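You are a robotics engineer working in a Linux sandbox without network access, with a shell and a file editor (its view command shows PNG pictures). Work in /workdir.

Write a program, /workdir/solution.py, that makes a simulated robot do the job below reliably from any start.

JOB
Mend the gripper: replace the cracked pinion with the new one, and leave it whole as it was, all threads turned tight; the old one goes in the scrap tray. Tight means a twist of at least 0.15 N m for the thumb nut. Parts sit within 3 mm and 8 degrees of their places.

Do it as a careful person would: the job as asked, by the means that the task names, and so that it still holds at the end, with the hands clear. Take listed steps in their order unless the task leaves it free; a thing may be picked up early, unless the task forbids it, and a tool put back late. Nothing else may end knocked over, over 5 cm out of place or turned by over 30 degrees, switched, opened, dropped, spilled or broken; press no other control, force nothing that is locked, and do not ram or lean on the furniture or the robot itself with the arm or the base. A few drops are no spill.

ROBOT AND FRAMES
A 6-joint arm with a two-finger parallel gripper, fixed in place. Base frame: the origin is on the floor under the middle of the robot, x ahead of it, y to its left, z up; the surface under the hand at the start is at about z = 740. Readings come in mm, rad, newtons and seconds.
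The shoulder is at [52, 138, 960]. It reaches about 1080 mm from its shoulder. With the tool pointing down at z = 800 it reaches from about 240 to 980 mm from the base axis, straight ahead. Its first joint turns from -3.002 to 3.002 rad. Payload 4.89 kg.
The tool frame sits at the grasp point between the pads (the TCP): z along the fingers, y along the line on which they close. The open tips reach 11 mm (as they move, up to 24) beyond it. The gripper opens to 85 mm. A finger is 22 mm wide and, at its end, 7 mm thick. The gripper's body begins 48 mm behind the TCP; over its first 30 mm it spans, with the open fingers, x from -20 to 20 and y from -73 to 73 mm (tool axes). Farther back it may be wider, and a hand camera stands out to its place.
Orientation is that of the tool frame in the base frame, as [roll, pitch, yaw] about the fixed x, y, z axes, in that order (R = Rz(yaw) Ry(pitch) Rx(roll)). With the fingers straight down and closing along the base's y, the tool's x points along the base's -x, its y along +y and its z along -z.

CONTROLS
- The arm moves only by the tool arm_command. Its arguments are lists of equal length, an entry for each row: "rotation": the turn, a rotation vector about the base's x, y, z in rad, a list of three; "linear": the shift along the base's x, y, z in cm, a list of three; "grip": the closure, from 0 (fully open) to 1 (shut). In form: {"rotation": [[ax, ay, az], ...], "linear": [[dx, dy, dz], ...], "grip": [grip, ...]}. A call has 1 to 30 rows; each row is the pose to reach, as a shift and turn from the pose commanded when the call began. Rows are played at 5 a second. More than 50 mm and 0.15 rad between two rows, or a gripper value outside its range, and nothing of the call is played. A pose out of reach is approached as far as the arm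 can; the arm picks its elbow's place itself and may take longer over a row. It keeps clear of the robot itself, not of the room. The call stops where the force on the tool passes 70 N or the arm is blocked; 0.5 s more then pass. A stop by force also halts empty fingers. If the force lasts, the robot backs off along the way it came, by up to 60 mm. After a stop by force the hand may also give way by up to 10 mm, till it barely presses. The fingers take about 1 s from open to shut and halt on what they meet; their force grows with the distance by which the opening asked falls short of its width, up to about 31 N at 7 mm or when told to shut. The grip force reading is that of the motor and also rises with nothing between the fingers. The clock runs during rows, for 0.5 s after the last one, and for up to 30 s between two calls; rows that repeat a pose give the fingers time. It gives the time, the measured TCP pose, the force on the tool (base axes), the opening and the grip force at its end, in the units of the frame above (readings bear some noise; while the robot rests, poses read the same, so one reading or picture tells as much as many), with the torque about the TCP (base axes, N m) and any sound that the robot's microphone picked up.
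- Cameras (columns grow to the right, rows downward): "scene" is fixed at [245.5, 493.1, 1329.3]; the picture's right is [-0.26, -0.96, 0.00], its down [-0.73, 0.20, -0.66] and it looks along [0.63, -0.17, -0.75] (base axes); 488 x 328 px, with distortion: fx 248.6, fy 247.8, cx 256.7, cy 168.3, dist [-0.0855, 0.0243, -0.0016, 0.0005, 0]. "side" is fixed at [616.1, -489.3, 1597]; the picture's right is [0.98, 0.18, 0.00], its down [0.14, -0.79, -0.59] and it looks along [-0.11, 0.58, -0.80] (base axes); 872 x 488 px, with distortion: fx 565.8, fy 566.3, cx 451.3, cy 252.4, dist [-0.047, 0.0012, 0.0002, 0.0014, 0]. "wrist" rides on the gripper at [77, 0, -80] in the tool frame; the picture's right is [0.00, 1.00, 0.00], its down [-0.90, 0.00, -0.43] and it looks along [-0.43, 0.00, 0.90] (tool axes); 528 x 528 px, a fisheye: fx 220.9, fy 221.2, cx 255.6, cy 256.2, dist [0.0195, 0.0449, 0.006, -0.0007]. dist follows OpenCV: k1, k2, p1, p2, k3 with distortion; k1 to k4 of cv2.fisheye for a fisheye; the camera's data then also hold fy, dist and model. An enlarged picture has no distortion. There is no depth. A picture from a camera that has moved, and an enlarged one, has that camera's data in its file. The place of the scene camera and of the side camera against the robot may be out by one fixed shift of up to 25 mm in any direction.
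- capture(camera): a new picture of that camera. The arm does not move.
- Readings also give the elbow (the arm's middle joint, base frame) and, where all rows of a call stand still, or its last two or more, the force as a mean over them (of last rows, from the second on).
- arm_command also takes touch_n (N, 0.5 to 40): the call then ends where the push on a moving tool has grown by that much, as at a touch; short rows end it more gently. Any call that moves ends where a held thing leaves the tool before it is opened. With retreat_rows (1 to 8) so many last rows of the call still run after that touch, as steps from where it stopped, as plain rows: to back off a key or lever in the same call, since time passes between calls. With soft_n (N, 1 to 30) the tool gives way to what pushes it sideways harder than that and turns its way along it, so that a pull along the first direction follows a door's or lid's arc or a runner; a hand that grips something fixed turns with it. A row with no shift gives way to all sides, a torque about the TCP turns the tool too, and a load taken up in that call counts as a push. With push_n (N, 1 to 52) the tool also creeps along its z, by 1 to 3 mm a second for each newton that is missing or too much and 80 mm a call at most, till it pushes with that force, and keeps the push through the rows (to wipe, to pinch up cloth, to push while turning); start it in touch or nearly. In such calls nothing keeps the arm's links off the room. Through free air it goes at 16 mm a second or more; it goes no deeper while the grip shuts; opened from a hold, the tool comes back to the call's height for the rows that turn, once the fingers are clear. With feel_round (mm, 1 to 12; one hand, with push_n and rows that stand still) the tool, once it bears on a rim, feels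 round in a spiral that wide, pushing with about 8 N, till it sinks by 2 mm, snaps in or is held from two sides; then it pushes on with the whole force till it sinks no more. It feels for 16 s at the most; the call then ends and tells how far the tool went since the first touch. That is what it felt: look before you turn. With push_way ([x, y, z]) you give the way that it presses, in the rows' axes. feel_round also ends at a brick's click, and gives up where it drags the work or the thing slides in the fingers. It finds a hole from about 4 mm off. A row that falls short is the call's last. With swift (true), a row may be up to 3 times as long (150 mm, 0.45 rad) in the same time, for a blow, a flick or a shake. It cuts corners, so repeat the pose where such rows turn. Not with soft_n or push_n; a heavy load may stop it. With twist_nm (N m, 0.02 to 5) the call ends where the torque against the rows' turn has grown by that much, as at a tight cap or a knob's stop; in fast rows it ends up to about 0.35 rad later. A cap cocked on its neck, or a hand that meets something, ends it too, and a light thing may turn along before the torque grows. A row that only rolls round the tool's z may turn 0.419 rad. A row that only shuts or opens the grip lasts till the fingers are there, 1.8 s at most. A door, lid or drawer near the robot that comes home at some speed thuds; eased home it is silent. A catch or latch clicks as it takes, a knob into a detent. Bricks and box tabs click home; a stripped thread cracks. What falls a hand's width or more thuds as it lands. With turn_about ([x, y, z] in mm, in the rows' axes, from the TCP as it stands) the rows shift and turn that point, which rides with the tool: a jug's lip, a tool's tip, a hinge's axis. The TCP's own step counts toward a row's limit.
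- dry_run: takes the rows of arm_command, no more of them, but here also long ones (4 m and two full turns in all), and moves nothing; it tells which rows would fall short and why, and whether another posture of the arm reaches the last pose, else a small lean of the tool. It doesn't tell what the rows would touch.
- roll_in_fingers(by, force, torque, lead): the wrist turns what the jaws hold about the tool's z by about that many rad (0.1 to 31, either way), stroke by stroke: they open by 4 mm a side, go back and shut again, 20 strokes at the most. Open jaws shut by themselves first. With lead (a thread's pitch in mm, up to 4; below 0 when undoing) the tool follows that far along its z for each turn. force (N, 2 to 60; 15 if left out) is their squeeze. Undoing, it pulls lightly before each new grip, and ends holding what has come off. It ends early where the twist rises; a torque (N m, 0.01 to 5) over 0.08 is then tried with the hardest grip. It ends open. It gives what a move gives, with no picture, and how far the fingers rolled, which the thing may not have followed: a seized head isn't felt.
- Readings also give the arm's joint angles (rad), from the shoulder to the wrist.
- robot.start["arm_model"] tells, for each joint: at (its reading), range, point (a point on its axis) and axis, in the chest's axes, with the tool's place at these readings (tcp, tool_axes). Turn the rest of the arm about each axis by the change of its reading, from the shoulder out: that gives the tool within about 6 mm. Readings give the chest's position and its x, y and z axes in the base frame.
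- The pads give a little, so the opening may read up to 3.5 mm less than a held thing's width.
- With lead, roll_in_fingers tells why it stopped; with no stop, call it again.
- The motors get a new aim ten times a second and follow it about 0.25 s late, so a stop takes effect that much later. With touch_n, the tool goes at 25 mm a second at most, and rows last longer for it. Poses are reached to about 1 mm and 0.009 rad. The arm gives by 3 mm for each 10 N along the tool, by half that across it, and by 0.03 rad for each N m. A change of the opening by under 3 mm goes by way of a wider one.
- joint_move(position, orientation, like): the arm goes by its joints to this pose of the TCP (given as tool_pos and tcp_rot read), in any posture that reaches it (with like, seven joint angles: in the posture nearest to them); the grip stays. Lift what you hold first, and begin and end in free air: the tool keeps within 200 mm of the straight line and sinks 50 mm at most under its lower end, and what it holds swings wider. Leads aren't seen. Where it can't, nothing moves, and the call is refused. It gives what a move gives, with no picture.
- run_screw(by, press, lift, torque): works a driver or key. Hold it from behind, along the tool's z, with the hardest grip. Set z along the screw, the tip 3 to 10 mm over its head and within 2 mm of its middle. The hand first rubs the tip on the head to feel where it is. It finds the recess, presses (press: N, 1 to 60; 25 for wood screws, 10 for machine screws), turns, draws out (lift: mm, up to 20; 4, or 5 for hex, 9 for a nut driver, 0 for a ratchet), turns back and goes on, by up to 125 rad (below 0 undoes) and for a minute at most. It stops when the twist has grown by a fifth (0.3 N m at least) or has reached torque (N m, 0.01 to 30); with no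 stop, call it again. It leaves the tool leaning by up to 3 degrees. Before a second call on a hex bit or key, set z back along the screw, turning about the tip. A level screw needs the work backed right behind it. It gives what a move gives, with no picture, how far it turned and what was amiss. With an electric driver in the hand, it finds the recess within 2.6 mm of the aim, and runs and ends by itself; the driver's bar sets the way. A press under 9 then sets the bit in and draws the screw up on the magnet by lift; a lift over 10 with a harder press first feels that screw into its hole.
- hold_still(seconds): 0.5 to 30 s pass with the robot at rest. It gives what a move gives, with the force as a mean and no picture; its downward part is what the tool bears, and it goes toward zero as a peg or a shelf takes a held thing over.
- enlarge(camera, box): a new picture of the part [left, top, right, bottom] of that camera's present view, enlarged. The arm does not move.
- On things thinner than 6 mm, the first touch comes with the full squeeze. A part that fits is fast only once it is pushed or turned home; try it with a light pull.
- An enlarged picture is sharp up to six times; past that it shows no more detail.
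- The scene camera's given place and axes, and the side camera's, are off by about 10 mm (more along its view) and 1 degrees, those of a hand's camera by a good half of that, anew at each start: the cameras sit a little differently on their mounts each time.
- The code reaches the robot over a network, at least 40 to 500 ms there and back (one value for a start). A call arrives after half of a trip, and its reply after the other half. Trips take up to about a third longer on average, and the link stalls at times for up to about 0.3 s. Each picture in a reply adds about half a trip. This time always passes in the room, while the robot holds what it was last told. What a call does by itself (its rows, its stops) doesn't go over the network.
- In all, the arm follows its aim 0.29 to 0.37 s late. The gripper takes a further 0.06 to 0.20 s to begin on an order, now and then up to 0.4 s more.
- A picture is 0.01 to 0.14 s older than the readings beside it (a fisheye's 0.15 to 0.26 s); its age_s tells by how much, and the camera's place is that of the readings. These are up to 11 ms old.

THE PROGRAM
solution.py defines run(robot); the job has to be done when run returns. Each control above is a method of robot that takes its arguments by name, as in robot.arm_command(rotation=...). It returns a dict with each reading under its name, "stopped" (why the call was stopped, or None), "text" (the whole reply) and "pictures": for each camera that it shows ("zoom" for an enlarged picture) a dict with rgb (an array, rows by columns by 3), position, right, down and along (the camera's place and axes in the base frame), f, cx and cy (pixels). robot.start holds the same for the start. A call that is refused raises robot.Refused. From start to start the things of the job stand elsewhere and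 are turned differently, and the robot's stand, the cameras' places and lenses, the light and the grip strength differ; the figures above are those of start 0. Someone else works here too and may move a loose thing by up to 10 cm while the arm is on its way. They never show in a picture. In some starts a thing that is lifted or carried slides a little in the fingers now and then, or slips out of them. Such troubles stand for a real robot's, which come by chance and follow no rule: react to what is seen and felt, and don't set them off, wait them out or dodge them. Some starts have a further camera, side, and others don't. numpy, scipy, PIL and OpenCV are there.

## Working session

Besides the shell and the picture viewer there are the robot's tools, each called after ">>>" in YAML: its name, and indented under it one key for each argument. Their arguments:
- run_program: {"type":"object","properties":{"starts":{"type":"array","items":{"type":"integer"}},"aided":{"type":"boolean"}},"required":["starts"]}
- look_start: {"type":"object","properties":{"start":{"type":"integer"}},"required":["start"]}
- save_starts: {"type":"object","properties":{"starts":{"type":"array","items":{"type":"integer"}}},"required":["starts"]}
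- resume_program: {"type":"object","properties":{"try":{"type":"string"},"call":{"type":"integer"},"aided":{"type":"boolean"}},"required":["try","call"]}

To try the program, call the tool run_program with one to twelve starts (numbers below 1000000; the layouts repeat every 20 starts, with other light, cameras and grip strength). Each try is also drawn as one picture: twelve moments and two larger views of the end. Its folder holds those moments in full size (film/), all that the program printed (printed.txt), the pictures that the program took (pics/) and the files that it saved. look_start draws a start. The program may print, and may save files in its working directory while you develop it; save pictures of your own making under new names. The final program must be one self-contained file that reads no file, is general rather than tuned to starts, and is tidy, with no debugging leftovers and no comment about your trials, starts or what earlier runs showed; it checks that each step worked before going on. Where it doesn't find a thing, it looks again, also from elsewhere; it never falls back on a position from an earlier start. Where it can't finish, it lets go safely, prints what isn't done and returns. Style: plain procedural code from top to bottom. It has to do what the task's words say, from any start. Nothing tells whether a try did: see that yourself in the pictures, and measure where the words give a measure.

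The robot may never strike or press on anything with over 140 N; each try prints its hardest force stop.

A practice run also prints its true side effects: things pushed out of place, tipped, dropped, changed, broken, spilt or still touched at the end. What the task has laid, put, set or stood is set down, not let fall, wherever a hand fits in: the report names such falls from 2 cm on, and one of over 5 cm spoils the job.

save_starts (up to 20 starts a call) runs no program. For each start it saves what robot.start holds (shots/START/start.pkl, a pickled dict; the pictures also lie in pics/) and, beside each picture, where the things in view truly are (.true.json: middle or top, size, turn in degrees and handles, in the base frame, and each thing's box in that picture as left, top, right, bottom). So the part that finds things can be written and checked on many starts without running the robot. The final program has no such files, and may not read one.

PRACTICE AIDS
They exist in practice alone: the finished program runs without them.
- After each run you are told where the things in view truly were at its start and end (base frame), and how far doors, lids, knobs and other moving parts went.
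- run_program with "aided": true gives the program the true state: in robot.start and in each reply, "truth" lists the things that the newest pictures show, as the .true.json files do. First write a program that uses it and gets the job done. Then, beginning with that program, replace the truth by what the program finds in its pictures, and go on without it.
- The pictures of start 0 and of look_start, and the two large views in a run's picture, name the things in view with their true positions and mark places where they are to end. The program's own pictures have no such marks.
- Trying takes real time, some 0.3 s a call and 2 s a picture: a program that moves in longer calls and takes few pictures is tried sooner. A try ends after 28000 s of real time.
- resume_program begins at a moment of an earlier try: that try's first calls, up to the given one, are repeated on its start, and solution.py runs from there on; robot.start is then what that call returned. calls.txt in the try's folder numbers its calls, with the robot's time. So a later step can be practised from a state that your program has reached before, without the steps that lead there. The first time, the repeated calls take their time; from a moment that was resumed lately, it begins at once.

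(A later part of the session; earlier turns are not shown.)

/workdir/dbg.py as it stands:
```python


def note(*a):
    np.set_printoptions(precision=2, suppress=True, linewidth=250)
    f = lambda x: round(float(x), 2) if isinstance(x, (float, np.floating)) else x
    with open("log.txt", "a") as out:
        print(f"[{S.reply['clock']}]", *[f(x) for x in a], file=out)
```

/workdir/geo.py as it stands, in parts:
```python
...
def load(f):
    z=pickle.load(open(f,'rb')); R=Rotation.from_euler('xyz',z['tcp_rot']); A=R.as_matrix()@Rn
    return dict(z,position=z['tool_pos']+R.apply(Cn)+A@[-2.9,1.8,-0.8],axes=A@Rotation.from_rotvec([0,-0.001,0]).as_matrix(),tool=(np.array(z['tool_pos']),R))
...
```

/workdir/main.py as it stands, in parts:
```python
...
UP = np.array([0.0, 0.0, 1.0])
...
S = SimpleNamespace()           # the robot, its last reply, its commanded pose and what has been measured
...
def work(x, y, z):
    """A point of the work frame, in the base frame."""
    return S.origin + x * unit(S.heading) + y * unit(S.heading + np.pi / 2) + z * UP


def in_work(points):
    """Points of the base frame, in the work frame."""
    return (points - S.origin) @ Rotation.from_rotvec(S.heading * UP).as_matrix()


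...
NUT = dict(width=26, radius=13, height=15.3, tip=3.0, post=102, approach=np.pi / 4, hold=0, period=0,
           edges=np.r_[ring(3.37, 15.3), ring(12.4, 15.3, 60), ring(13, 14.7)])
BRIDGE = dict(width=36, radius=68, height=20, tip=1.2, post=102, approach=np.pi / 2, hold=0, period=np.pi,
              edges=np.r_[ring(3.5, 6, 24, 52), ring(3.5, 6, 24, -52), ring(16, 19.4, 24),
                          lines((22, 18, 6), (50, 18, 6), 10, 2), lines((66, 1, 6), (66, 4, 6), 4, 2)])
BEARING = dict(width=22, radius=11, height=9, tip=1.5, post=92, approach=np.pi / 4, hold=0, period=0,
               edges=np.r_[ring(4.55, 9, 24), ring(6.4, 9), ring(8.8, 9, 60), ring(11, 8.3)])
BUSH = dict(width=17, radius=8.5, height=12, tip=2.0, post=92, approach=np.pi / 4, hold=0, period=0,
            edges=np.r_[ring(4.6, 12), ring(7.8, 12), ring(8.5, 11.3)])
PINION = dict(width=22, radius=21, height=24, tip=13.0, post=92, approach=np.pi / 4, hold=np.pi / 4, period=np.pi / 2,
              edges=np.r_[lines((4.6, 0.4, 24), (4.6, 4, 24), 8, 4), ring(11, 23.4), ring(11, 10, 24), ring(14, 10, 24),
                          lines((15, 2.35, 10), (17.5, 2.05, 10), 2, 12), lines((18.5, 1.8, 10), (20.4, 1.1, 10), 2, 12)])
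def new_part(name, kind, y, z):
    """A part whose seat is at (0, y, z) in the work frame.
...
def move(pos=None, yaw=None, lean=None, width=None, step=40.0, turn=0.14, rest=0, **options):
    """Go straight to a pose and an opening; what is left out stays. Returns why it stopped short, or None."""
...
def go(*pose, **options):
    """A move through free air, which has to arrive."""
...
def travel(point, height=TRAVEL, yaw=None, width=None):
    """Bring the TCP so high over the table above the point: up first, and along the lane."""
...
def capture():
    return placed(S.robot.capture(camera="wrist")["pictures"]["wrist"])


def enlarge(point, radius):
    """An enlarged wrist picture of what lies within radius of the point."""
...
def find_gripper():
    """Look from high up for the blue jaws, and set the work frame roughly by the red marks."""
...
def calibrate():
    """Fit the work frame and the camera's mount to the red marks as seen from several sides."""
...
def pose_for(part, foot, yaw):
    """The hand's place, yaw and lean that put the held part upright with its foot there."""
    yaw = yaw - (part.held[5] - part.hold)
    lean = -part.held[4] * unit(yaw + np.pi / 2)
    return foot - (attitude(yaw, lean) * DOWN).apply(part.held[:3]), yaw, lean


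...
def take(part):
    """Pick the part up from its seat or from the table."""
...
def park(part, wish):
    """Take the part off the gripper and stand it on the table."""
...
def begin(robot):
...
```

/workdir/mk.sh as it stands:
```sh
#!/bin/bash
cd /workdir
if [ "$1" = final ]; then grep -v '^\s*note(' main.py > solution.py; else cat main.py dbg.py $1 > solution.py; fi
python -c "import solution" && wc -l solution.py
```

```bash
cd /workdir && cat runs/015_start6/log.txt | cut -c1-230 | tail -40; echo; cat runs/015_start11/log.txt | cut -c1-230 | tail -40
```

```text
[621.3] touch [-0.35 -0.15 94.48] [0.8, -0.6, 0.9]
[622.6] touch [-0.35 -0.15 94.48] [0.2, -0.1, 0.5]
[622.6] slide spacer bush True [-0.18  0.19 68.64] [0.2, -0.1, 0.5]
[629.1] sight bearing [180.65 -40.46   0.  ] [-0.46 -0.07  0.    0.    0.    0.  ] 0.8
[639.8] standing bearing [1.04 0.27 0.  ] 0.0 0.8 bias [ 0.92  0.   -1.31] foot [180.63 -40.72   0.01]
[650.7] in hand bearing [-0.23  0.01  0.4 ] 0.0 0.82 | [-0.4   0.01  0.57] [0.36 0.  ] 0.82
[655.2] touch [ -0.14  -1.21 117.18] [0.2, 1.3, 0.6]
[657.0] touch [ -0.57  -1.07 106.08] [0.9, 0.0, 0.2]
[658.3] touch [ -0.5   -1.   106.08] [-0.1, 0.1, 1.3]
[658.3] slide bearing True [-0.04 -0.17 81.3 ] [-0.1, 0.1, 1.3]
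[664.5] sight bearing bridge [-201.26  -71.17    0.  ] [-0.84  0.2   0.    0.    0.   -0.  ] 0.74
[679.7] standing bearing bridge [-0.13  0.19  0.  ] 0.01 0.71 bias [ 0.01 -0.   -0.04] foot [-201.85  -71.61    0.  ]
[690.5] in hand bearing bridge [ 0.01 -0.06 -0.14] -0.11 0.63 | [-0.06 -0.04  0.15] [ 0.35 -0.11] 0.63
[698.6] touch [ -0.28  -0.22 107.38] [-0.2, 0.1, -0.1]
[699.8] touch [ -0.42  -0.22 107.38] [-0.2, 0.4, 0.4]
[699.8] slide bearing bridge True [-0.38 -0.44 81.76] [-0.2, 0.4, 0.4]
[706.4] sight near thumb nut [ 239.44 -110.49    0.  ] [ 3.86 -0.76  0.    0.    0.    0.  ] 0.0
[710.3] blobs [array([189.3 ,  36.66,   0.  ])]
[713.9] sight near thumb nut [190.4   34.04   0.  ] [-0.47  0.27  0.    0.    0.    0.  ] 0.65
[717.0] sight near thumb nut [190.13  33.58   0.  ] [0.03 0.16 0.   0.   0.   0.  ] 0.65
[736.4] sight near thumb nut [190.04  33.71   0.  ] [5.41 5.61 0.   0.   0.   0.  ] 0.0
[742.3] blobs [array([240.93, -16.85,   0.  ])]
[747.3] sight near thumb nut [239.82 -16.31   0.  ] [1.1 1.9 0.  0.  0.  0. ] 0.68
[751.0] sight near thumb nut [237.92 -15.21   0.  ] [0.18 0.17 0.   0.   0.   0.  ] 0.64
[763.4] standing near thumb nut [-0.32  0.31  0.  ] 0.0 0.71 bias [ 0.66 -0.   -1.02] foot [237.7  -14.46   0.  ]
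[774.7] in hand near thumb nut [ 0.07 -0.05 -0.1 ] 0.0 0.79 | [ 0.37 -0.04 -0.32] [-0.55  0.  ] 0.79
[780.0] touch [  0.12 -51.98 121.28] [0.1, -0.2, 1.0]
[781.2] touch [  0.12 -51.98 121.28] [1.2, 0.3, -0.2]
[781.2] slide near thumb nut True [ -0.21 -51.93  93.9 ] [1.2, 0.3, -0.2]
[882.0] stop stopped in row 3: the torque grew by the amount asked; the commanded pose is now the measured one [  0.12 -51.98 115.58] 26.0
[888.2] in hand near thumb nut [-0.19  0.31  0.43] 0.0 0.79 | [0.26 0.31 0.03] [-0.65  0.  ] 0.79
[888.2] nut foot [  0.01 -51.87  88.01]
[902.2] roll 0.25 0.16 the twist at the wrist rose to the torque asked for
[909.5] sight far thumb nut [189.94  33.83   0.  ] [ 4.41 -4.08  0.    0.    0.    0.  ] 0.0
[914.1] blobs []
[917.1] blobs []
[922.2] blobs []
[927.2] blobs []
[933.2] blobs []
[938.4] blobs []

[667.5] touch [-0.22  0.15 95.43] [0.5, 1.0, 1.2]
[668.9] touch [-0.22  0.   95.43] [0.7, 1.4, -0.2]
[668.9] slide spacer bush True [-0.28  0.28 69.17] [0.7, 1.4, -0.2]
[676.3] sight bearing [179.66 -40.72   0.  ] [-0.46 -0.41  0.    0.    0.    0.  ] 0.8
[691.8] standing bearing [0.24 0.34 0.  ] 0.0 0.81 bias [ 0.52 -0.   -0.66] foot [179.76 -41.11  -0.  ]
[703.5] in hand bearing [-0.46  0.02  0.63] 0.0 0.81 | [-0.36  0.01  0.53] [-0.18  0.  ] 0.81
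[709.3] touch [  0.41   0.08 116.73] [-0.2, 0.2, -0.2]
[710.9] touch [  0.27  -0.07 116.23] [-1.0, 2.0, -0.5]
[713.0] touch [ -0.08  -0.14 105.93] [0.0, 0.5, 0.9]
[714.5] touch [ -0.08  -0.28 105.93] [0.9, 0.5, 0.8]
[714.5] slide bearing True [-0.43 -0.17 81.43] [0.9, 0.5, 0.8]
[722.0] sight bearing bridge [-176.01  -82.23    0.  ] [ 0.87 -0.18  0.    0.    0.    0.  ] 0.76
[738.1] standing bearing bridge [-0.32  0.27  0.  ] 0.06 0.65 bias [ 0.45 -0.   -0.68] foot [-175.75  -81.53   -0.  ]
[749.3] in hand bearing bridge [ 0.42  0.03 -0.59] 0.31 0.6 | [-0.58 -0.1  -0.34] [-1.57  0.06] 0.6
[755.9] touch [  0.27   0.5  113.43] [1.1, 0.2, 0.1]
[757.8] touch [  0.27   0.5  107.43] [0.5, -0.1, 0.3]
[759.3] touch [  0.2    0.29 107.43] [-0.1, 1.2, 0.7]
[759.3] slide bearing bridge True [-0.    0.39 81.4 ] [-0.1, 1.2, 0.7]
[766.8] sight near thumb nut [ 240.09 -111.61    0.  ] [ 0.24 -0.31  0.    0.    0.    0.  ] 0.64
[781.3] standing near thumb nut [0.48 0.28 0.  ] 0.0 0.73 bias [ 0.79 -0.   -1.  ] foot [ 240.19 -111.35    0.  ]
[793.1] in hand near thumb nut [ 0.03 -0.02 -2.6 ] 0.0 0.79 | [ 0.22 -0.04 -2.74] [-0.28  0.  ] 0.8
[801.8] touch [ -0.64 -52.6  123.43] [-0.6, -0.7, 1.1]
[803.3] touch [ -0.57 -52.53 123.43] [0.6, -0.1, 1.0]
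[803.3] slide near thumb nut True [ -0.4  -51.98  94.2 ] [0.6, -0.1, 1.0]
[917.8] stop stopped in row 3: the torque grew by the amount asked; the commanded pose is now the measured one [ -0.85 -51.97 114.83] 26.0
[924.9] in hand near thumb nut [-0.49  0.27 -0.07] 0.0 0.77 | [-0.06  0.27 -0.37] [-0.75  0.  ] 0.78
[924.9] nut foot [ -0.31 -52.01  88.06]
[944.9] roll 0.25 2.01 None
[958.4] roll 0.21 0.0 the twist at the wrist rose to the torque asked for
[969.1] sight far thumb nut [189.71  34.25   0.  ] [ 0.43 -0.06  0.    0.    0.    0.  ] 0.66
[984.8] standing far thumb nut [0.73 0.36 0.  ] 0.0 0.74 bias [ 0.52  0.   -0.67] foot [189.58  34.58  -0.  ]
[993.8] stop stopped in row 28: the held thing left the tool; the commanded pose is now the measured one [ 24.8   54.32 139.13] 0.0
[993.8] SLIP far thumb nut [ 25.04  55.   112.6 ]  in row 28: the held thing left the tool; the commanded pose is now the measured one
[998.4] blobs []
[1000.8] blobs []
[1005.7] blobs []
[1011.7] blobs []
[1018.7] blobs []
[1024.7] blobs []
[1030.7] blobs []
```

```bash
cd /workdir && ls runs/015_start13 runs/015_start13/film | head -40; cat runs/015_start13/printed.txt | tail; grep -n -B3 -A8 SLIP runs/015_start13/log.txt | cut -c1-200; grep -n -B3 -A6 SLIP runs/015_start7/log.txt | cut -c1-200
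```

```text
runs/015_start13:
calls.txt
film
film.png
log.txt
pics
printed.txt
solution.py

runs/015_start13/film:
00_0s.png
01_39s.png
02_90s.png
03_136s.png
04_192s.png
05_307s.png
06_425s.png
07_656s.png
08_769s.png
09_902s.png
10_1119s.png
11_1305s.png
True
True
12-[342.8] pull 5.49 [  0.13  52.08 121.89] [-2.12, 0.99, -6.7]
13-[357.9] pull 6.0 [ -0.08  52.15 124.39] [0.04, -0.09, -0.4]
14-[363.1] stop stopped in row 13: the held thing left the tool; the commanded pose is now the measured one [ 94.46  65.33 140.39] 0.0
15:[363.1] SLIP far thumb nut [ 94.41  65.35 113.39]  in row 13: the held thing left the tool; the commanded pose is now the measured one
16-[368.1] blobs [array([ 244.86, -116.77,   -0.  ]), array([149.98,  63.58,  -0.  ])]
17-[375.2] sight far thumb nut [148.93  62.29  -0.  ] [-0.24  1.44  0.    0.    0.    0.  ] 0.64
18-[391.7] sight far thumb nut [147.49  62.05  -0.  ] [-0.27 -0.14  0.    0.    0.    0.  ] 0.66
19-[408.4] standing far thumb nut [0.86 0.09 0.  ] 0.0 0.77 bias [ 0.66  0.   -0.95] foot [147.64  61.57   0.  ]
20-[415.3] in hand far thumb nut [ 0.1   0.08 -0.18] 0.0 0.76 | [ 0.28  0.08 -0.32] [-0.3  0. ] 0.76
21-[420.3] touch [212.39  22.42  26.79] [0.4, -0.9, 0.5]
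22-[421.9] touch [212.39  22.42  26.79] [-0.4, -0.4, 0.4]
23-[421.9] down far thumb nut [212.12  23.51  -0.27]
--
46-[632.5] sight new pinion [-148.96   13.75   -0.  ] [0.15 0.01 0.   0.   0.   0.79] 0.53
47-[650.0] standing new pinion [0.12 0.1  0.  ] 45.61 0.39 bias [ 0.92  0.   -1.34] foot [-148.76   13.14   -0.  ]
48-[656.2] stop stopped in row 14: the held thing left the tool; the commanded pose is now the measured one [-143.12  -64.73   77.49] 0.0
49:[656.2] SLIP new pinion [-143.03  -64.34   40.4 ]  in row 14: the held thing left the tool; the commanded pose is now the measured one
50-[661.9] blobs [array([-220.21,  -81.91,    0.  ]), array([-149.76,  -11.03,   -0.  ])]
51-[666.2] sight new pinion [-149.29  -12.02   -0.  ] [0.65 0.89 0.   0.   0.   1.  ] 0.56
52-[672.4] sight new pinion [-150.18  -11.37   -0.  ] [0.07 0.44 0.   0.   0.   0.79] 0.55
53-[689.7] standing new pinion [-0.53 -0.21  0.  ] 44.79 0.49 bias [ 0.2   0.   -0.32] foot [-150.29  -11.35   -0.  ]
54-[698.1] stop stopped in row 24: the held thing left the tool; the commanded pose is now the measured one [-69.59 -88.95 125.79] 0.1
55:[698.1] SLIP new pinion [-70.03 -89.4   88.4 ]  in row 24: the held thing left the tool; the commanded pose is now the measured one
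56-[703.1] blobs [array([ 249.46, -114.4 ,   -0.  ]), array([221.61,  25.69,  -0.  ]), array([-87.34, -82.09,  -0.  ])]
57-[707.6] sight new pinion [-86.57 -81.54  -0.  ] [0.5  0.83 0.   0.   0.   1.37] 0.56
58-[713.5] sight new pinion [-87.4  -81.04  -0.  ] [0.11 0.37 0.   0.   0.   0.79] 0.56
59-[729.2] standing new pinion [-0.37 -0.08  0.  ] 44.82 0.52 bias [ 0.97  0.   -1.41] foot [-86.56 -81.44   0.  ]
60-[738.8] in hand new pinion [ 0.31  0.25 -0.63] 45.26 0.51 | [ 0.18  0.23 -0.94] [ 1.18 45.19] 0.52
61-[750.0] touch [  0.74   0.53 104.19] [-0.8, -0.8, -0.2]
62-[752.3] touch [ 0.17  0.54 92.09] [0.0, 0.0, -0.2]
63-[754.3] touch [-0.18  0.61 82.49] [0.3, 0.6, 0.9]
22-[344.1] down bearing bridge [-178.4   -92.68   -0.18]
23-[368.9] standing bearing [-0.23 -0.21  0.  ] 0.0 0.8 bias [ 0.51  0.   -0.64] foot [-0.2   0.23 81.  ]
24-[376.2] stop stopped in row 22: the held thing left the tool; the commanded pose is now the measured one [ 95.7  -88.53  73.55] 0.0
25:[376.2] SLIP bearing [ 95.68 -88.82  48.1 ]  in row 22: the held thing left the tool; the commanded pose is now the measured one
26-[379.8] blobs [array([ 244.39, -111.83,   -0.  ]), array([ 70.01, -90.2 ,   0.  ]), array([192.68,  35.53,  -0.  ])]
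27-[383.1] sight bearing [ 70.25 -90.01   0.  ] [0.51 0.47 0.   0.   0.   0.  ] 0.79
28-[393.0] sight bearing [ 69.78 -89.5    0.  ] [0.28 0.19 0.   0.   0.   0.  ] 0.8
29-[405.6] standing bearing [-0.07 -0.21  0.  ] 0.0 0.82 bias [ 0.54  0.   -0.68] foot [ 70.13 -88.7   -0.  ]
30-[413.5] in hand bearing [-0.16  0.01  0.1 ] 0.0 0.81 | [ 0.07  0.01 -0.11] [-0.35  0.  ] 0.81
31-[417.7] touch [181.16 -41.47  26.15] [-0.2, 0.8, 1.0]
```

View /workdir/start0/pics/000_side.png

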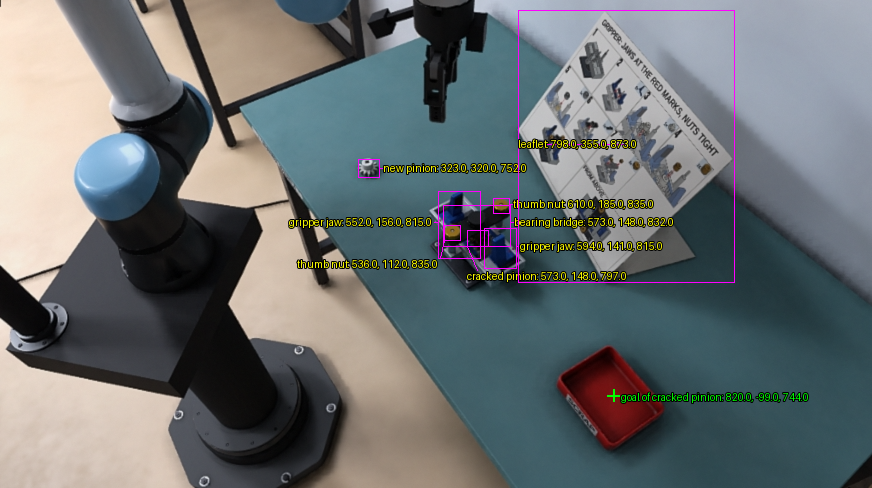

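```bash
cd /workdir && ls shots/0 shots/0/pics; python -c "
import json
for t in json.load(open('shots/0/pics/000_side.true.json')): print(t)
" 2>&1 | cut -c1-400; python - <<'E'
import json,glob,numpy as np
for s in range(20):
    fs=glob.glob(f'/workdir/shots/{s}/pics/*scene.true.json')
    T=json.load(open(fs[0]))
    T=T if isinstance(T,list) else T.get('things',T)
    d={t['name']:t for t in T}
    print(s,[ (k,v.get('turn'),v.get('size')) for k,v in d.items() if 'leaf' in k])
E
```

```text
shots/0:
pics
start.pkl

shots/0/pics:
000_scene.json
000_scene.png
000_scene.true.json
000_side.json
000_side.png
000_side.true.json
000_wrist.json
000_wrist.png
000_wrist.true.json
time_s
things
0 [('leaflet', None, [420.0, 193.0, 265.0])]
1 []
2 []
3 []
4 []
5 []
6 []
7 []
8 []
9 []
10 []
11 []
12 []
13 []
14 []
15 []
16 [('leaflet', None, [420.0, 193.0, 265.0])]
17 []
18 []
19 [('leaflet', None, [420.0, 193.0, 265.0])]
```

```bash
cd /workdir && ls runs/015_start13/pics | head -60 | tr '\n' ' '; cat mont.py; ls
```

```text
000_scene.json 000_scene.png 000_side.json 000_side.png 000_wrist.json 000_wrist.png 001_wrist.json 001_wrist.png 004_wrist.json 004_wrist.png 007_zoom.json 007_zoom.png 010_zoom.json 010_zoom.png 012_zoom.json 012_zoom.png 015_zoom.json 015_zoom.png 017_zoom.json 017_zoom.png 020_zoom.json 020_zoom.png 022_zoom.json 022_zoom.png 025_zoom.json 025_zoom.png 028_zoom.json 028_zoom.png 030_zoom.json 030_zoom.png 036_wrist.json 036_wrist.png 041_zoom.json 041_zoom.png 045_wrist.json 045_wrist.png 062_zoom.json 062_zoom.png 129_zoom.json 129_zoom.png 138_wrist.json 138_wrist.png 155_zoom.json 155_zoom.png 216_wrist.json 216_wrist.png 221_zoom.json 221_zoom.png 227_wrist.json 227_wrist.png 232_zoom.json 232_zoom.png 245_zoom.json 245_zoom.png 248_zoom.json 248_zoom.png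 256_wrist.json 256_wrist.png 271_zoom.json 271_zoom.png import sys,cv2,numpy as np
out,cols,size=sys.argv[1],int(sys.argv[2]),int(sys.argv[3])
ims=[]
for f in sys.argv[4:]:
    a=cv2.imread(f)
    if a is None: continue
    s=size/max(a.shape[:2]); a=cv2.resize(a,None,fx=s,fy=s,interpolation=cv2.INTER_AREA if s<1 else cv2.INTER_CUBIC)
    b=np.zeros((size,size,3),np.uint8); b[:a.shape[0],:a.shape[1]]=a[:size,:size]
    cv2.putText(b,'/'.join(f.split('/')[-3:]).replace('runs/','').replace('pics/','').replace('.png',''),(3,12),0,0.42,(0,255,255),1); ims.append(b)
while len(ims)%cols: ims.append(np.zeros_like(ims[0]))
cv2.imwrite(out,np.vstack([np.hstack(ims[i:i+cols]) for i in range(0,len(ims),cols)]))
cal0.py
cal1.py
cal2.py
dbg.py
edges.py
geo.py
lib0.py
main.py
map0.py
mk.sh
mont.py
p1.py
pics
runs
shots
solution.py
start0
starts.txt
t.py
t2.py
```

```bash
cd /workdir && python - <<'E'
import json,glob,numpy as np
T=json.load(open('shots/0/pics/000_side.true.json'))
for t in T['things']: print(str(t)[:330])
E
cd runs/015_start13/pics; python /workdir/mont.py /workdir/pics/m1.png 3 520 007_zoom.png 015_zoom.png 017_zoom.png 028_zoom.png 030_zoom.png 036_wrist.png
```

```text
{'name': 'gripper jaw', 'centre': [552.0, 156.0, 815.0], 'size': [112.0, 41.0, 66.0], 'yaw': -45.0, 'tilt': 0, 'foot_top_z': [782.0, 848.0], 'box': [438, 191, 480, 258]}
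{'name': 'gripper jaw', 'centre': [594.0, 141.0, 815.0], 'size': [112.0, 41.0, 66.0], 'yaw': 135.0, 'tilt': 0, 'foot_top_z': [782.0, 848.0], 'box': [484, 228, 516, 268]}
{'name': 'new pinion', 'centre': [323.0, 320.0, 752.0], 'size': [42.0, 42.0, 24.0], 'yaw': -69.0, 'tilt': 0, 'foot_top_z': [740.0, 764.0], 'box': [358, 159, 379, 177]}
{'name': 'bearing bridge', 'centre': [573.0, 148.0, 832.0], 'size': [36.0, 132.0, 20.0], 'yaw': -45.0, 'tilt': 0, 'foot_top_z': [822.0, 842.0], 'box': [443, 205, 510, 246]}
{'name': 'thumb nut', 'centre': [536.0, 112.0, 835.0], 'size': [26.0, 26.0, 15.0], 'yaw': -45.0, 'tilt': 0, 'foot_top_z': [828.0, 843.0], 'box': [444, 225, 460, 240]}
{'name': 'thumb nut', 'centre': [610.0, 185.0, 835.0], 'size': [26.0, 26.0, 15.0], 'yaw': -45.0, 'tilt': 0, 'foot_top_z': [828.0, 843.0], 'box': [493, 198, 509, 213]}
{'name': 'cracked pinion', 'centre': [573.0, 148.0, 797.0], 'size': [42.0, 42.0, 24.0], 'yaw': -45.0, 'tilt': 0, 'foot_top_z': [785.0, 809.0], 'box': [467, 230, 488, 246]}
{'name': 'scrap', 'top': [820.0, -99.0, 744.0], 'size': [124.0, 104.0], 'yaw': -48.0}
{'name': 'leaflet', 'centre': [798.0, 355.0, 873.0], 'size': [420.0, 193.0, 265.0], 'yaw': -63.0, 'tilt': 0, 'foot_top_z': [740.0, 1005.0], 'box': [518, 10, 734, 282]}
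```

View /workdir/pics/m1.png

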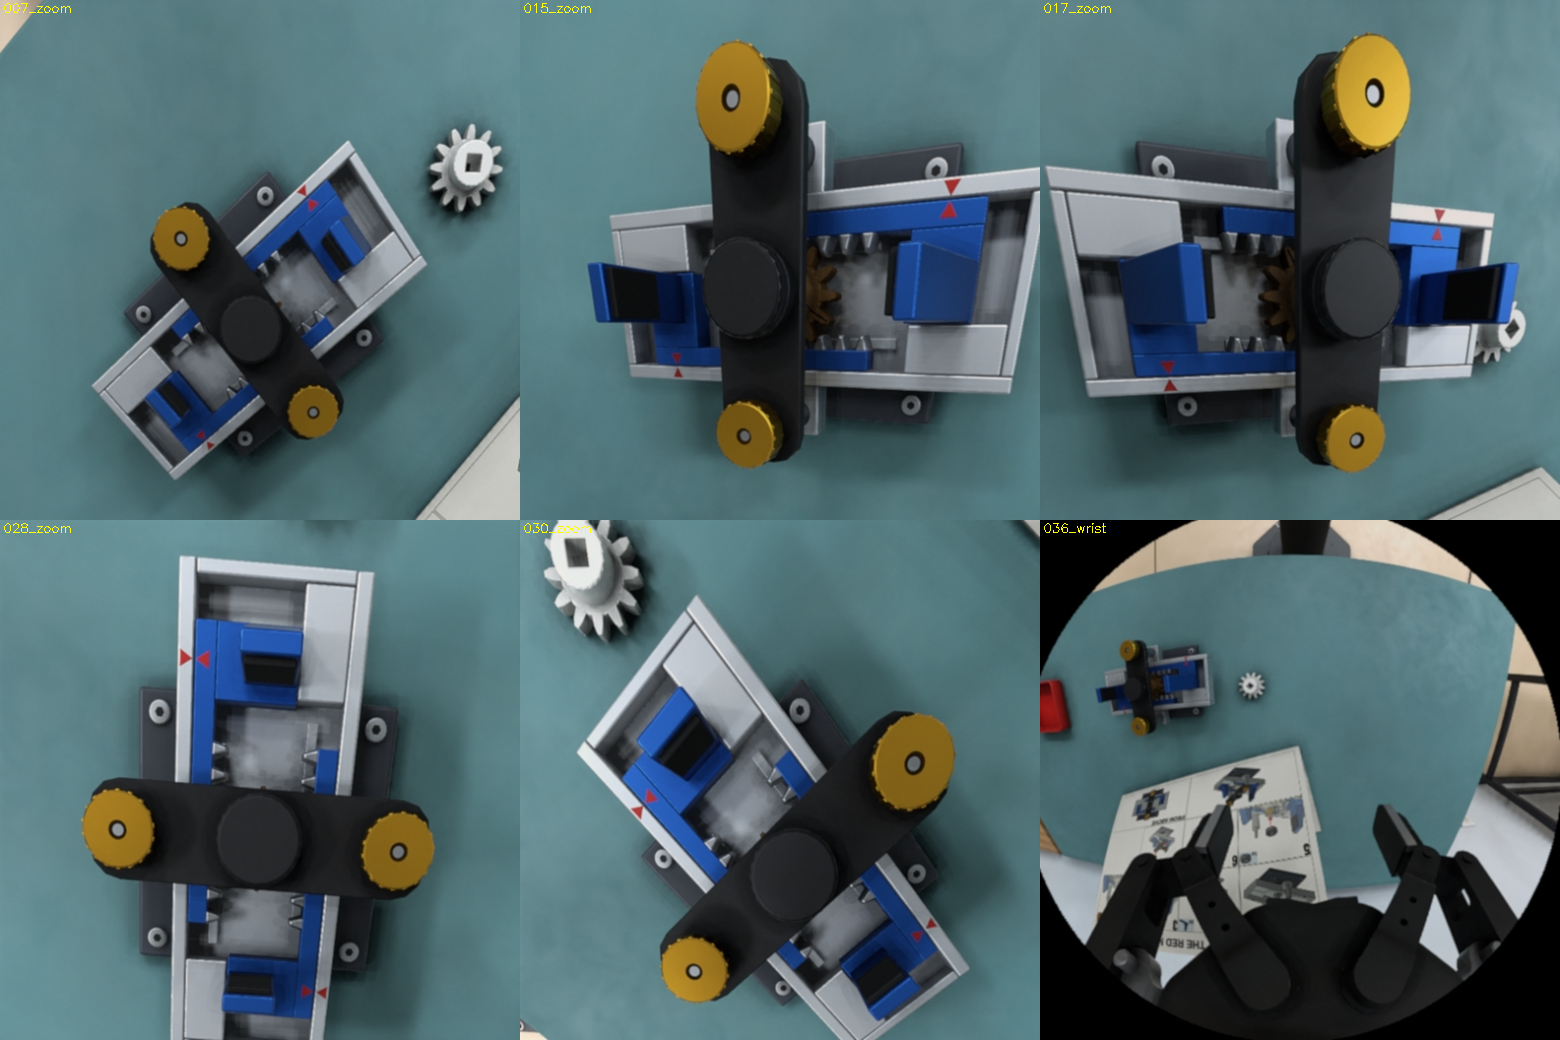

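```bash
cd /workdir && cp main.py main_015.py && cat > exp_drop.py <<'E'


def truth_of(name, near):
    r = S.robot.capture(camera="scene")
    T = r["truth"]
    T = T["things"] if isinstance(T, dict) else T
    return [(t["name"], np.round(in_work(np.array(t["centre"]))), t.get("tilt")) for t in T if "centre" in t and name in t["name"]]


def drop(part, name, way, height):
    import os
    rng = np.random.default_rng(int.from_bytes(os.urandom(4), "little"))
    take(part)
    seat = in_work(part.seat)
    share = rng.uniform(0.05, 1.0)
    x, y = seat[:2] + share * np.array(way)
    yaw = S.heading + np.pi / 2
    go(pose_for(part, work(seat[0], seat[1], height), S.yaw)[0], step=10)
    go(*pose_for(part, work(x, y, height), yaw), step=10)
    S.holding = None
    go(width=part.width + 7)
    S.robot.hold_still(seconds=1)
    go(S.pos + 100 * UP)
    S.robot.hold_still(seconds=8)
    travel(work(0, 0, 0), 260, yaw)
    enlarge(work(0, -20, 40), 130)
    note("DROP", part.name, x, y, height, truth_of(name, None))


def run(robot):
    import os
    begin(robot)
    try:
        find_gripper()
        calibrate()
        NUT["approach"] = np.pi / 2
        nuts = [new_part("near thumb nut", NUT, -52, 88), new_part("far thumb nut", NUT, 52, 88)]
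        stack = [new_part("bearing bridge", BRIDGE, 0, 82), new_part("bearing", BEARING, 0, 81),
                 new_part("spacer bush", BUSH, 0, 69)]
        old = new_part("cracked pinion", PINION, 0, 45)
        drop(nuts[0], "nut", (0, -34), 106)
        drop(nuts[1], "nut", (0, 34), 106)
        park(stack[0], (-200, -70))
        way = (0, -80) if os.urandom(1)[0] % 2 else (40, -80)
        drop(stack[1], "bearing", way, 106 if way[0] == 0 else 97)
        drop(stack[2], "bush", way, 106 if way[0] == 0 else 97)
        drop(old, "cracked", way, 106)
    except Trouble as trouble:
        print("Not done:", trouble)
E
./mk.sh exp_drop.py
```

```text
947 solution.py
```

>>> run_program:
  starts: [0,1,2,3,4,8,9,10,12,14]
  aided: true

```text
start 0: the program ran to its end; ended at 446 s after 264 calls; force stops 0; side effects: gr spacer on the floor; gr worn was dropped, not set down; picture: runs/016_start0/film.png
truly, at the start (base frame, mm): gripper jaw middle [552.0, 156.0, 815.0], turned -45.0 degrees; gripper jaw middle [594.0, 141.0, 815.0], turned 135.0 degrees; new pinion middle [323.0, 320.0, 752.0], turned -69.0 degrees; bearing bridge middle [573.0, 148.0, 832.0], turned -45.0 degrees; thumb nut middle [536.0, 112.0, 835.0], turned -45.0 degrees; thumb nut middle [610.0, 185.0, 835.0], turned -45.0 degrees; cracked pinion middle [573.0, 148.0, 797.0], turned -45.0 degrees; scrap top [820.0, -99.0, 744.0], turned -48.0 degrees; leaflet middle [798.0, 355.0, 873.0], turned -63.0 degrees
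truly, at the end (base frame, mm): gripper jaw middle [552.0, 156.0, 815.0], turned -45.0 degrees; gripper jaw middle [594.0, 141.0, 815.0], turned 135.0 degrees; new pinion middle [323.0, 320.0, 752.0], turned -69.0 degrees; shaft bearing middle [528.0, 44.0, 744.0], turned -33.0 degrees; bearing bridge middle [380.0, 240.0, 750.0], turned -45.0 degrees; thumb nut middle [408.0, 57.0, 747.0], turned 45.0 degrees; thumb nut middle [702.0, 293.0, 747.0], turned 64.0 degrees; cracked pinion middle [457.0, 220.0, 756.0], turned -44.0 degrees; scrap top [820.0, -99.0, 744.0], turned -48.0 degrees; leaflet middle [799.0, 355.0, 873.0], turned -63.0 degrees; scrap tray middle [820.0, -99.0, 755.0], turned -48.0 degrees

start 1: the program ran to its end; ended at 486 s after 278 calls; force stops 0; side effects: gr nut0 on the floor; gr bearing is still touched; picture: runs/016_start1/film.png
truly, at the start (base frame, mm): gripper jaw middle [517.0, 262.0, 815.0], turned -45.0 degrees; gripper jaw middle [558.0, 247.0, 815.0], turned 135.0 degrees; new pinion middle [484.0, 447.0, 752.0], turned -109.0 degrees; bearing bridge middle [537.0, 254.0, 832.0], turned -45.0 degrees; thumb nut middle [501.0, 218.0, 835.0], turned -45.0 degrees; thumb nut middle [574.0, 291.0, 835.0], turned -45.0 degrees; cracked pinion middle [537.0, 254.0, 797.0], turned -45.0 degrees; scrap top [785.0, 7.0, 744.0], turned -48.0 degrees; scrap tray middle [785.0, 7.0, 755.0], turned -48.0 degrees
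truly, at the end (base frame, mm): gripper jaw middle [517.0, 262.0, 815.0], turned -45.0 degrees; gripper jaw middle [558.0, 247.0, 815.0], turned 135.0 degrees; new pinion middle [484.0, 447.0, 752.0], turned -109.0 degrees; spacer bush middle [483.0, 157.0, 746.0], turned -91.0 degrees; shaft bearing middle [531.0, 232.0, 799.0], turned 0.0 degrees; bearing bridge middle [345.0, 345.0, 750.0], turned -45.0 degrees; thumb nut middle [635.0, 327.0, 7.0], turned 60.0 degrees; thumb nut middle [592.0, 305.0, 747.0], turned -119.0 degrees; cracked pinion middle [538.0, 255.0, 797.0], turned -45.0 degrees; scrap top [785.0, 7.0, 744.0], turned -48.0 degrees; leaflet middle [755.0, 418.0, 873.0], turned -40.0 degrees; scrap tray middle [785.0, 7.0, 755.0], turned -48.0 degrees
Not done: the cracked pinion could not be picked up

start 2: the program ran to its end; ended at 480 s after 284 calls; force stops 0; side effects: gr nut0 on the floor; picture: runs/016_start2/film.png
truly, at the start (base frame, mm): gripper jaw middle [623.0, 156.0, 815.0], turned -45.0 degrees; gripper jaw middle [664.0, 141.0, 815.0], turned 135.0 degrees; new pinion middle [416.0, 362.0, 752.0], turned -157.0 degrees; bearing bridge middle [643.0, 148.0, 832.0], turned -45.0 degrees; thumb nut middle [607.0, 112.0, 835.0], turned -45.0 degrees; thumb nut middle [680.0, 185.0, 835.0], turned -45.0 degrees; cracked pinion middle [643.0, 148.0, 797.0], turned -45.0 degrees; scrap top [891.0, -99.0, 744.0], turned -48.0 degrees
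truly, at the end (base frame, mm): gripper jaw middle [623.0, 155.0, 815.0], turned -45.0 degrees; gripper jaw middle [664.0, 141.0, 815.0], turned 135.0 degrees; new pinion middle [416.0, 362.0, 752.0], turned -157.0 degrees; spacer bush middle [637.0, 129.0, 801.0], turned -2.0 degrees; shaft bearing middle [587.0, 17.0, 744.0], turned 154.0 degrees; bearing bridge middle [451.0, 239.0, 750.0], turned -45.0 degrees; thumb nut middle [981.0, 44.0, 13.0], turned -12.0 degrees; thumb nut middle [704.0, 208.0, 747.0], turned -138.0 degrees; cracked pinion middle [643.0, 149.0, 797.0], turned -45.0 degrees; scrap top [891.0, -99.0, 744.0], turned -48.0 degrees; scrap tray middle [891.0, -99.0, 755.0], turned -48.0 degrees; leaflet middle [958.0, 350.0, 873.0], turned -41.0 degrees
Not done: the cracked pinion could not be picked up

start 3: the program ran to its end; ended at 450 s after 271 calls; force stops 0; side effects: gr spacer on the floor; picture: runs/016_start3/film.png
truly, at the start (base frame, mm): gripper jaw middle [658.0, 120.0, 815.0], turned -45.0 degrees; gripper jaw middle [700.0, 106.0, 815.0], turned 135.0 degrees; new pinion middle [386.0, 324.0, 752.0], turned 114.0 degrees; bearing bridge middle [679.0, 113.0, 832.0], turned -45.0 degrees; thumb nut middle [642.0, 76.0, 835.0], turned -45.0 degrees; thumb nut middle [716.0, 150.0, 835.0], turned -45.0 degrees; cracked pinion middle [679.0, 113.0, 797.0], turned -45.0 degrees; scrap top [926.0, -135.0, 744.0], turned -48.0 degrees
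truly, at the end (base frame, mm): gripper jaw middle [658.0, 121.0, 815.0], turned -45.0 degrees; gripper jaw middle [700.0, 106.0, 815.0], turned 135.0 degrees; new pinion middle [386.0, 324.0, 752.0], turned 114.0 degrees; shaft bearing middle [654.0, 89.0, 799.0], turned -2.0 degrees; bearing bridge middle [487.0, 204.0, 750.0], turned -45.0 degrees; thumb nut middle [612.0, 47.0, 747.0], turned 44.0 degrees; thumb nut middle [724.0, 161.0, 753.0], turned 60.0 degrees; cracked pinion middle [640.0, 128.0, 807.0], turned 122.0 degrees; scrap top [926.0, -135.0, 744.0], turned -48.0 degrees; leaflet middle [1029.0, 292.0, 873.0], turned -43.0 degrees; scrap tray middle [926.0, -135.0, 755.0], turned -48.0 degrees

start 4: the program ran to its end; ended at 466 s after 262 calls; force stops 0; side effects: gr worn on the floor; gr bearing on the floor; gr worn was dropped, not set down; picture: runs/016_start4/film.png
truly, at the start (base frame, mm): gripper jaw middle [729.0, 191.0, 815.0], turned -45.0 degrees; gripper jaw middle [770.0, 177.0, 815.0], turned 135.0 degrees; new pinion middle [706.0, 378.0, 752.0], turned -166.0 degrees; bearing bridge middle [750.0, 184.0, 832.0], turned -45.0 degrees; thumb nut middle [713.0, 147.0, 835.0], turned -45.0 degrees; thumb nut middle [786.0, 221.0, 835.0], turned -45.0 degrees; cracked pinion middle [750.0, 184.0, 797.0], turned -45.0 degrees; scrap top [997.0, -64.0, 744.0], turned -48.0 degrees
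truly, at the end (base frame, mm): gripper jaw middle [729.0, 191.0, 815.0], turned -45.0 degrees; gripper jaw middle [770.0, 177.0, 815.0], turned 135.0 degrees; new pinion middle [706.0, 378.0, 752.0], turned -166.0 degrees; spacer bush middle [704.0, 109.0, 746.0], turned -168.0 degrees; bearing bridge middle [557.0, 275.0, 750.0], turned -45.0 degrees; thumb nut middle [679.0, 107.0, 753.0], turned 156.0 degrees; thumb nut middle [890.0, 332.0, 750.0], turned 174.0 degrees; cracked pinion middle [1546.0, 4.0, 16.0], turned 129.0 degrees; scrap top [997.0, -64.0, 744.0], turned -48.0 degrees; leaflet middle [1043.0, 416.0, 873.0], turned -55.0 degrees; scrap tray middle [997.0, -64.0, 755.0], turned -48.0 degrees

start 8: the program ran to its end; ended at 528 s after 266 calls; force stops 0; side effects: gr bearing on the floor; picture: runs/016_start8/film.png
truly, at the start (base frame, mm): gripper jaw middle [658.0, 191.0, 815.0], turned -45.0 degrees; gripper jaw middle [700.0, 176.0, 815.0], turned 135.0 degrees; new pinion middle [588.0, 328.0, 752.0], turned 129.0 degrees; bearing bridge middle [679.0, 184.0, 832.0], turned -45.0 degrees; thumb nut middle [642.0, 147.0, 835.0], turned -45.0 degrees; thumb nut middle [716.0, 220.0, 835.0], turned -45.0 degrees; cracked pinion middle [679.0, 184.0, 797.0], turned -45.0 degrees; scrap top [926.0, -64.0, 744.0], turned -48.0 degrees
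truly, at the end (base frame, mm): gripper jaw middle [658.0, 191.0, 815.0], turned -45.0 degrees; gripper jaw middle [700.0, 176.0, 815.0], turned 135.0 degrees; new pinion middle [589.0, 330.0, 752.0], turned 123.0 degrees; spacer bush middle [590.0, 157.0, 746.0], turned -87.0 degrees; shaft bearing middle [206.0, -284.0, 4.0], turned -58.0 degrees; bearing bridge middle [461.0, 283.0, 750.0], turned -45.0 degrees; thumb nut middle [569.0, 306.0, 753.0], turned -99.0 degrees; thumb nut middle [884.0, 333.0, 754.0], turned 30.0 degrees; cracked pinion middle [662.0, 207.0, 800.0], turned -48.0 degrees; scrap top [926.0, -64.0, 744.0], turned -48.0 degrees; leaflet middle [960.0, 409.0, 873.0], turned -58.0 degrees; scrap tray middle [926.0, -64.0, 755.0], turned -48.0 degrees

start 9: the program ran to its end; ended at 405 s after 257 calls; force stops 0; side effects: none; picture: runs/016_start9/film.png
truly, at the start (base frame, mm): gripper jaw middle [517.0, 120.0, 815.0], turned -45.0 degrees; gripper jaw middle [558.0, 106.0, 815.0], turned 135.0 degrees; new pinion middle [294.0, 365.0, 752.0], turned 48.0 degrees; bearing bridge middle [537.0, 113.0, 832.0], turned -45.0 degrees; thumb nut middle [501.0, 76.0, 835.0], turned -45.0 degrees; thumb nut middle [574.0, 150.0, 835.0], turned -45.0 degrees; cracked pinion middle [537.0, 113.0, 797.0], turned -45.0 degrees; scrap top [785.0, -135.0, 744.0], turned -48.0 degrees
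truly, at the end (base frame, mm): gripper jaw middle [517.0, 120.0, 815.0], turned -45.0 degrees; gripper jaw middle [558.0, 106.0, 815.0], turned 135.0 degrees; new pinion middle [294.0, 365.0, 752.0], turned 48.0 degrees; spacer bush middle [529.0, 47.0, 754.0], turned -4.0 degrees; shaft bearing middle [534.0, 68.0, 752.0], turned -13.0 degrees; bearing bridge middle [346.0, 203.0, 750.0], turned -45.0 degrees; thumb nut middle [463.0, -23.0, 747.0], turned 136.0 degrees; thumb nut middle [634.0, 202.0, 753.0], turned 114.0 degrees; cracked pinion middle [553.0, 103.0, 799.0], turned -49.0 degrees; scrap top [785.0, -135.0, 744.0], turned -48.0 degrees; leaflet middle [748.0, 246.0, 873.0], turned -59.0 degrees; scrap tray middle [785.0, -135.0, 755.0], turned -48.0 degrees

start 10: the program ran to its end; ended at 475 s after 295 calls; force stops 0; side effects: gr nut0 on the floor; gr bearing is still touched; picture: runs/016_start10/film.png
truly, at the start (base frame, mm): gripper jaw middle [623.0, 156.0, 815.0], turned -45.0 degrees; gripper jaw middle [664.0, 141.0, 815.0], turned 135.0 degrees; new pinion middle [451.0, 224.0, 752.0], turned 21.0 degrees; bearing bridge middle [643.0, 148.0, 832.0], turned -45.0 degrees; thumb nut middle [607.0, 112.0, 835.0], turned -45.0 degrees; thumb nut middle [680.0, 185.0, 835.0], turned -45.0 degrees; cracked pinion middle [643.0, 148.0, 797.0], turned -45.0 degrees; scrap top [891.0, -99.0, 744.0], turned -48.0 degrees
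truly, at the end (base frame, mm): gripper jaw middle [623.0, 156.0, 815.0], turned -45.0 degrees; gripper jaw middle [664.0, 141.0, 815.0], turned 135.0 degrees; new pinion middle [451.0, 224.0, 752.0], turned 21.0 degrees; spacer bush middle [623.0, 130.0, 810.0], turned 1.0 degrees; shaft bearing middle [627.0, 126.0, 799.0], turned -79.0 degrees; bearing bridge middle [409.0, 299.0, 750.0], turned -45.0 degrees; thumb nut middle [7.0, -494.0, 10.0], turned 98.0 degrees; thumb nut middle [801.0, 118.0, 747.0], turned -99.0 degrees; cracked pinion middle [643.0, 148.0, 797.0], turned -45.0 degrees; scrap top [891.0, -99.0, 744.0], turned -48.0 degrees; leaflet middle [918.0, 268.0, 873.0], turned -53.0 degrees; scrap tray middle [891.0, -99.0, 755.0], turned -48.0 degrees
Not done: the cracked pinion could not be picked up

start 12: the program ran to its end; ended at 475 s after 269 calls; force stops 0; side effects: none; picture: runs/016_start12/film.png
truly, at the start (base frame, mm): gripper jaw middle [552.0, 226.0, 815.0], turned -45.0 degrees; gripper jaw middle [594.0, 212.0, 815.0], turned 135.0 degrees; new pinion middle [405.0, 274.0, 752.0], turned 146.0 degrees; bearing bridge middle [573.0, 219.0, 832.0], turned -45.0 degrees; thumb nut middle [536.0, 182.0, 835.0], turned -45.0 degrees; thumb nut middle [610.0, 256.0, 835.0], turned -45.0 degrees; cracked pinion middle [573.0, 219.0, 797.0], turned -45.0 degrees; scrap top [820.0, -28.0, 744.0], turned -48.0 degrees
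truly, at the end (base frame, mm): gripper jaw middle [552.0, 227.0, 815.0], turned -45.0 degrees; gripper jaw middle [594.0, 212.0, 815.0], turned 135.0 degrees; new pinion middle [405.0, 274.0, 752.0], turned 146.0 degrees; spacer bush middle [465.0, 226.0, 746.0], turned 88.0 degrees; shaft bearing middle [547.0, 198.0, 799.0], turned -98.0 degrees; bearing bridge middle [359.0, 344.0, 750.0], turned -46.0 degrees; thumb nut middle [477.0, 123.0, 747.0], turned 48.0 degrees; thumb nut middle [805.0, 65.0, 753.0], turned -88.0 degrees; cracked pinion middle [549.0, 241.0, 798.0], turned 79.0 degrees; scrap top [821.0, -29.0, 744.0], turned -48.0 degrees; leaflet middle [882.0, 383.0, 873.0], turned -32.0 degrees; scrap tray middle [821.0, -29.0, 755.0], turned -48.0 degrees

start 14: the program ran to its end; ended at 419 s after 267 calls; force stops 0; side effects: gr worn on the floor; gr spacer on the floor; gr worn was dropped, not set down; picture: runs/016_start14/film.png
truly, at the start (base frame, mm): gripper jaw middle [481.0, 156.0, 815.0], turned -45.0 degrees; gripper jaw middle [523.0, 141.0, 815.0], turned 135.0 degrees; new pinion middle [308.0, 147.0, 752.0], turned -93.0 degrees; bearing bridge middle [502.0, 148.0, 832.0], turned -45.0 degrees; thumb nut middle [465.0, 112.0, 835.0], turned -45.0 degrees; thumb nut middle [539.0, 185.0, 835.0], turned -45.0 degrees; cracked pinion middle [502.0, 148.0, 797.0], turned -45.0 degrees; scrap top [750.0, -99.0, 744.0], turned -48.0 degrees
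truly, at the end (base frame, mm): gripper jaw middle [481.0, 156.0, 815.0], turned -45.0 degrees; gripper jaw middle [523.0, 141.0, 815.0], turned 135.0 degrees; new pinion middle [308.0, 147.0, 752.0], turned -93.0 degrees; shaft bearing middle [472.0, 123.0, 806.0], turned -33.0 degrees; bearing bridge middle [311.0, 260.0, 750.0], turned -45.0 degrees; thumb nut middle [464.0, 108.0, 755.0], turned 55.0 degrees; thumb nut middle [577.0, 234.0, 750.0], turned -13.0 degrees; cracked pinion middle [935.0, -299.0, 12.0], turned 36.0 degrees; scrap top [750.0, -99.0, 744.0], turned -48.0 degrees; leaflet middle [716.0, 342.0, 873.0], turned -30.0 degrees; scrap tray middle [750.0, -99.0, 755.0], turned -48.0 degrees
```

```bash
cd /workdir && for p in "near thumb" "far thumb" "bearing" "spacer" "cracked"; do echo "== $p"; grep -h "DROP $p" runs/016_*/log.txt | sed -e 's/array//g; s/thumb nut//g; s/.*DROP//; s/shaft bearing//; s/spacer bush//g; s/cracked pinion//g' -e "s/('bearing bridge'[^)]*)[^)]*)//; s/''//g; s/ \+/ /g" | cut -c1-150; done
```

```text
== near thumb
 near 0.0 -60.96 106 [(, ([ -51., -181., 8.]), 180), (, ([ 1., 52., 96.]), 0)]
 near -0.0 -56.52 106 [(, ([ 17., 120., -733.]), 180), (, ([-0., 52., 95.]), 0)]
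 near -0.0 -59.48 106 [(, ([ 4., -904., -730.]), 40), (, ([-0., 52., 95.]), 0)]
 near 0.0 -73.84 106 [(, ([ 0., -136., 7.]), 180), (, ([ 0., 52., 95.]), 0)]
 near 0.0 -69.7 106 [(, ([ 2., -55., 15.]), 180), (, ([ 0., 52., 95.]), 0)]
 near 0.0 -54.9 106 [(, ([ 312., 165., -727.]), 90), (, ([-0., 52., 95.]), 0)]
 near -0.0 -66.97 106 [(, ([ -1., -94., 8.]), 180), (, ([ 0., 52., 96.]), 0)]
 near 0.0 -76.23 106 [(, ([ 5., -104., 13.]), 90), (, ([-1., 52., 95.]), 0)]
 near 0.0 -66.56 106 [(, ([-164., 8., 13.]), 90), (, ([ 1., 52., 95.]), 0)]
 near 0.0 -61.36 106 [(, ([ 44., -149., 7.]), 0), (, ([-0., 52., 95.]), 0)]
== far thumb
 far -0.0 59.89 106 [(, ([ -51., -181., 8.]), 180), (, ([-11., 194., 8.]), 180)]
 far -0.0 81.43 106 [(, ([ 17., 120., -733.]), 180), (, ([ 3., 74., 7.]), 0)]
 far 0.0 81.03 106 [(, ([ 4., -904., -730.]), 40), (, ([133., 90., 7.]), 180)]
 far -0.0 55.33 106 [(, ([ 0., -136., 7.]), 180), (, ([273., 55., 13.]), 90)]
 far 0.0 58.17 106 [(, ([ 2., -55., 15.]), 180), (, ([ -8., 114., 10.]), 40)]
 far -0.0 83.46 106 [(, ([ 312., 165., -727.]), 90), (, ([ 1., 85., 7.]), 0)]
 far 0.0 67.65 106 [(, ([ -1., -94., 8.]), 180), (, ([-2., 66., 14.]), 150)]
 far -0.0 74.86 106 [(, ([ 5., -104., 13.]), 90), (, ([ -6., 204., 10.]), 40)]
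 far -0.0 60.02 106 [(, ([-164., 8., 13.]), 90), (, ([ 39., 251., 14.]), 140)]
 far 0.0 76.91 106 [(, ([ 44., -149., 7.]), 0), (, ([ 5., 131., 13.]), 90)]
== bearing
 bearing 29.33 -58.67 97 [(, ([ 30., -64., 11.]), 36), ]
 bearing 10.06 -20.13 97 [(, ([ 11., -21., 59.]), 0), ]
 bearing 0.0 -8.66 106 [(, ([ 3., -28., 59.]), 180), ]
 bearing 0.0 -17.67 106 [(, ([ -3., -28., 59.]), 180), ]
 bearing 0.0 -5.84 106 [(, ([ -3., -39., 66.]), 82), ]
 bearing 9.42 -18.84 97 [(, ([ 53., -133., 4.]), 180), ]
 bearing 0.0 -27.32 106 [(, ([ 2., -22., 60.]), 0), ]
 bearing 19.66 -39.33 97 []
 bearing 0.0 -68.31 106 []
 bearing 34.93 -69.87 97 [(, ([ 29., -34., 12.]), 0), ]
== spacer
 24.68 -49.37 97 []
 30.62 -61.25 97 [(, ([ 31., -107., 6.]), 180)]
 0.0 -24.33 106 [(, ([ -0., -26., 70.]), 0)]
 0.0 -72.58 106 [(, ([-81., -71., 6.]), 180)]
 0.0 -37.8 106 []
 9.83 -19.66 97 [(, ([ 10., -18., 61.]), 0)]
 0.0 -48.48 106 [(, ([ 4., -29., 71.]), 180)]
 34.45 -68.89 97 [(, ([ 21., -85., 6.]), 180)]
 0.0 -57.39 106 [(, ([-44., -82., 6.]), 180)]
 27.84 -55.68 97 [(, ([ 41., -53., 14.]), 0)]
== cracked
 9.92 -19.85 106 [(, ([-132., -31., 17.]), 125)]
 0.0 -17.71 106 [(, ([-32., -1., 58.]), 135)]
 0.0 -63.38 106 [(, ([ 622., -9., -728.]), 0)]
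 0.0 -16.16 106 [(, ([-38., -17., 68.]), 177)]
 24.93 -49.86 106 [(, ([ 690., 437., -724.]), 125)]
 0.0 -35.47 106 [(, ([-28., 4., 60.]), 125)]
 15.35 -30.7 106 [(, ([18., 4., 59.]), 118)]
```

```bash
cd /workdir
for s in 9 14 3 4 12 8; do ls runs/016_start$s/pics/*zoom.png | tail -1; done > /tmp/l.txt; python mont.py pics/m1.png 3 520 $(cat /tmp/l.txt)
```

```text
(no output)
```

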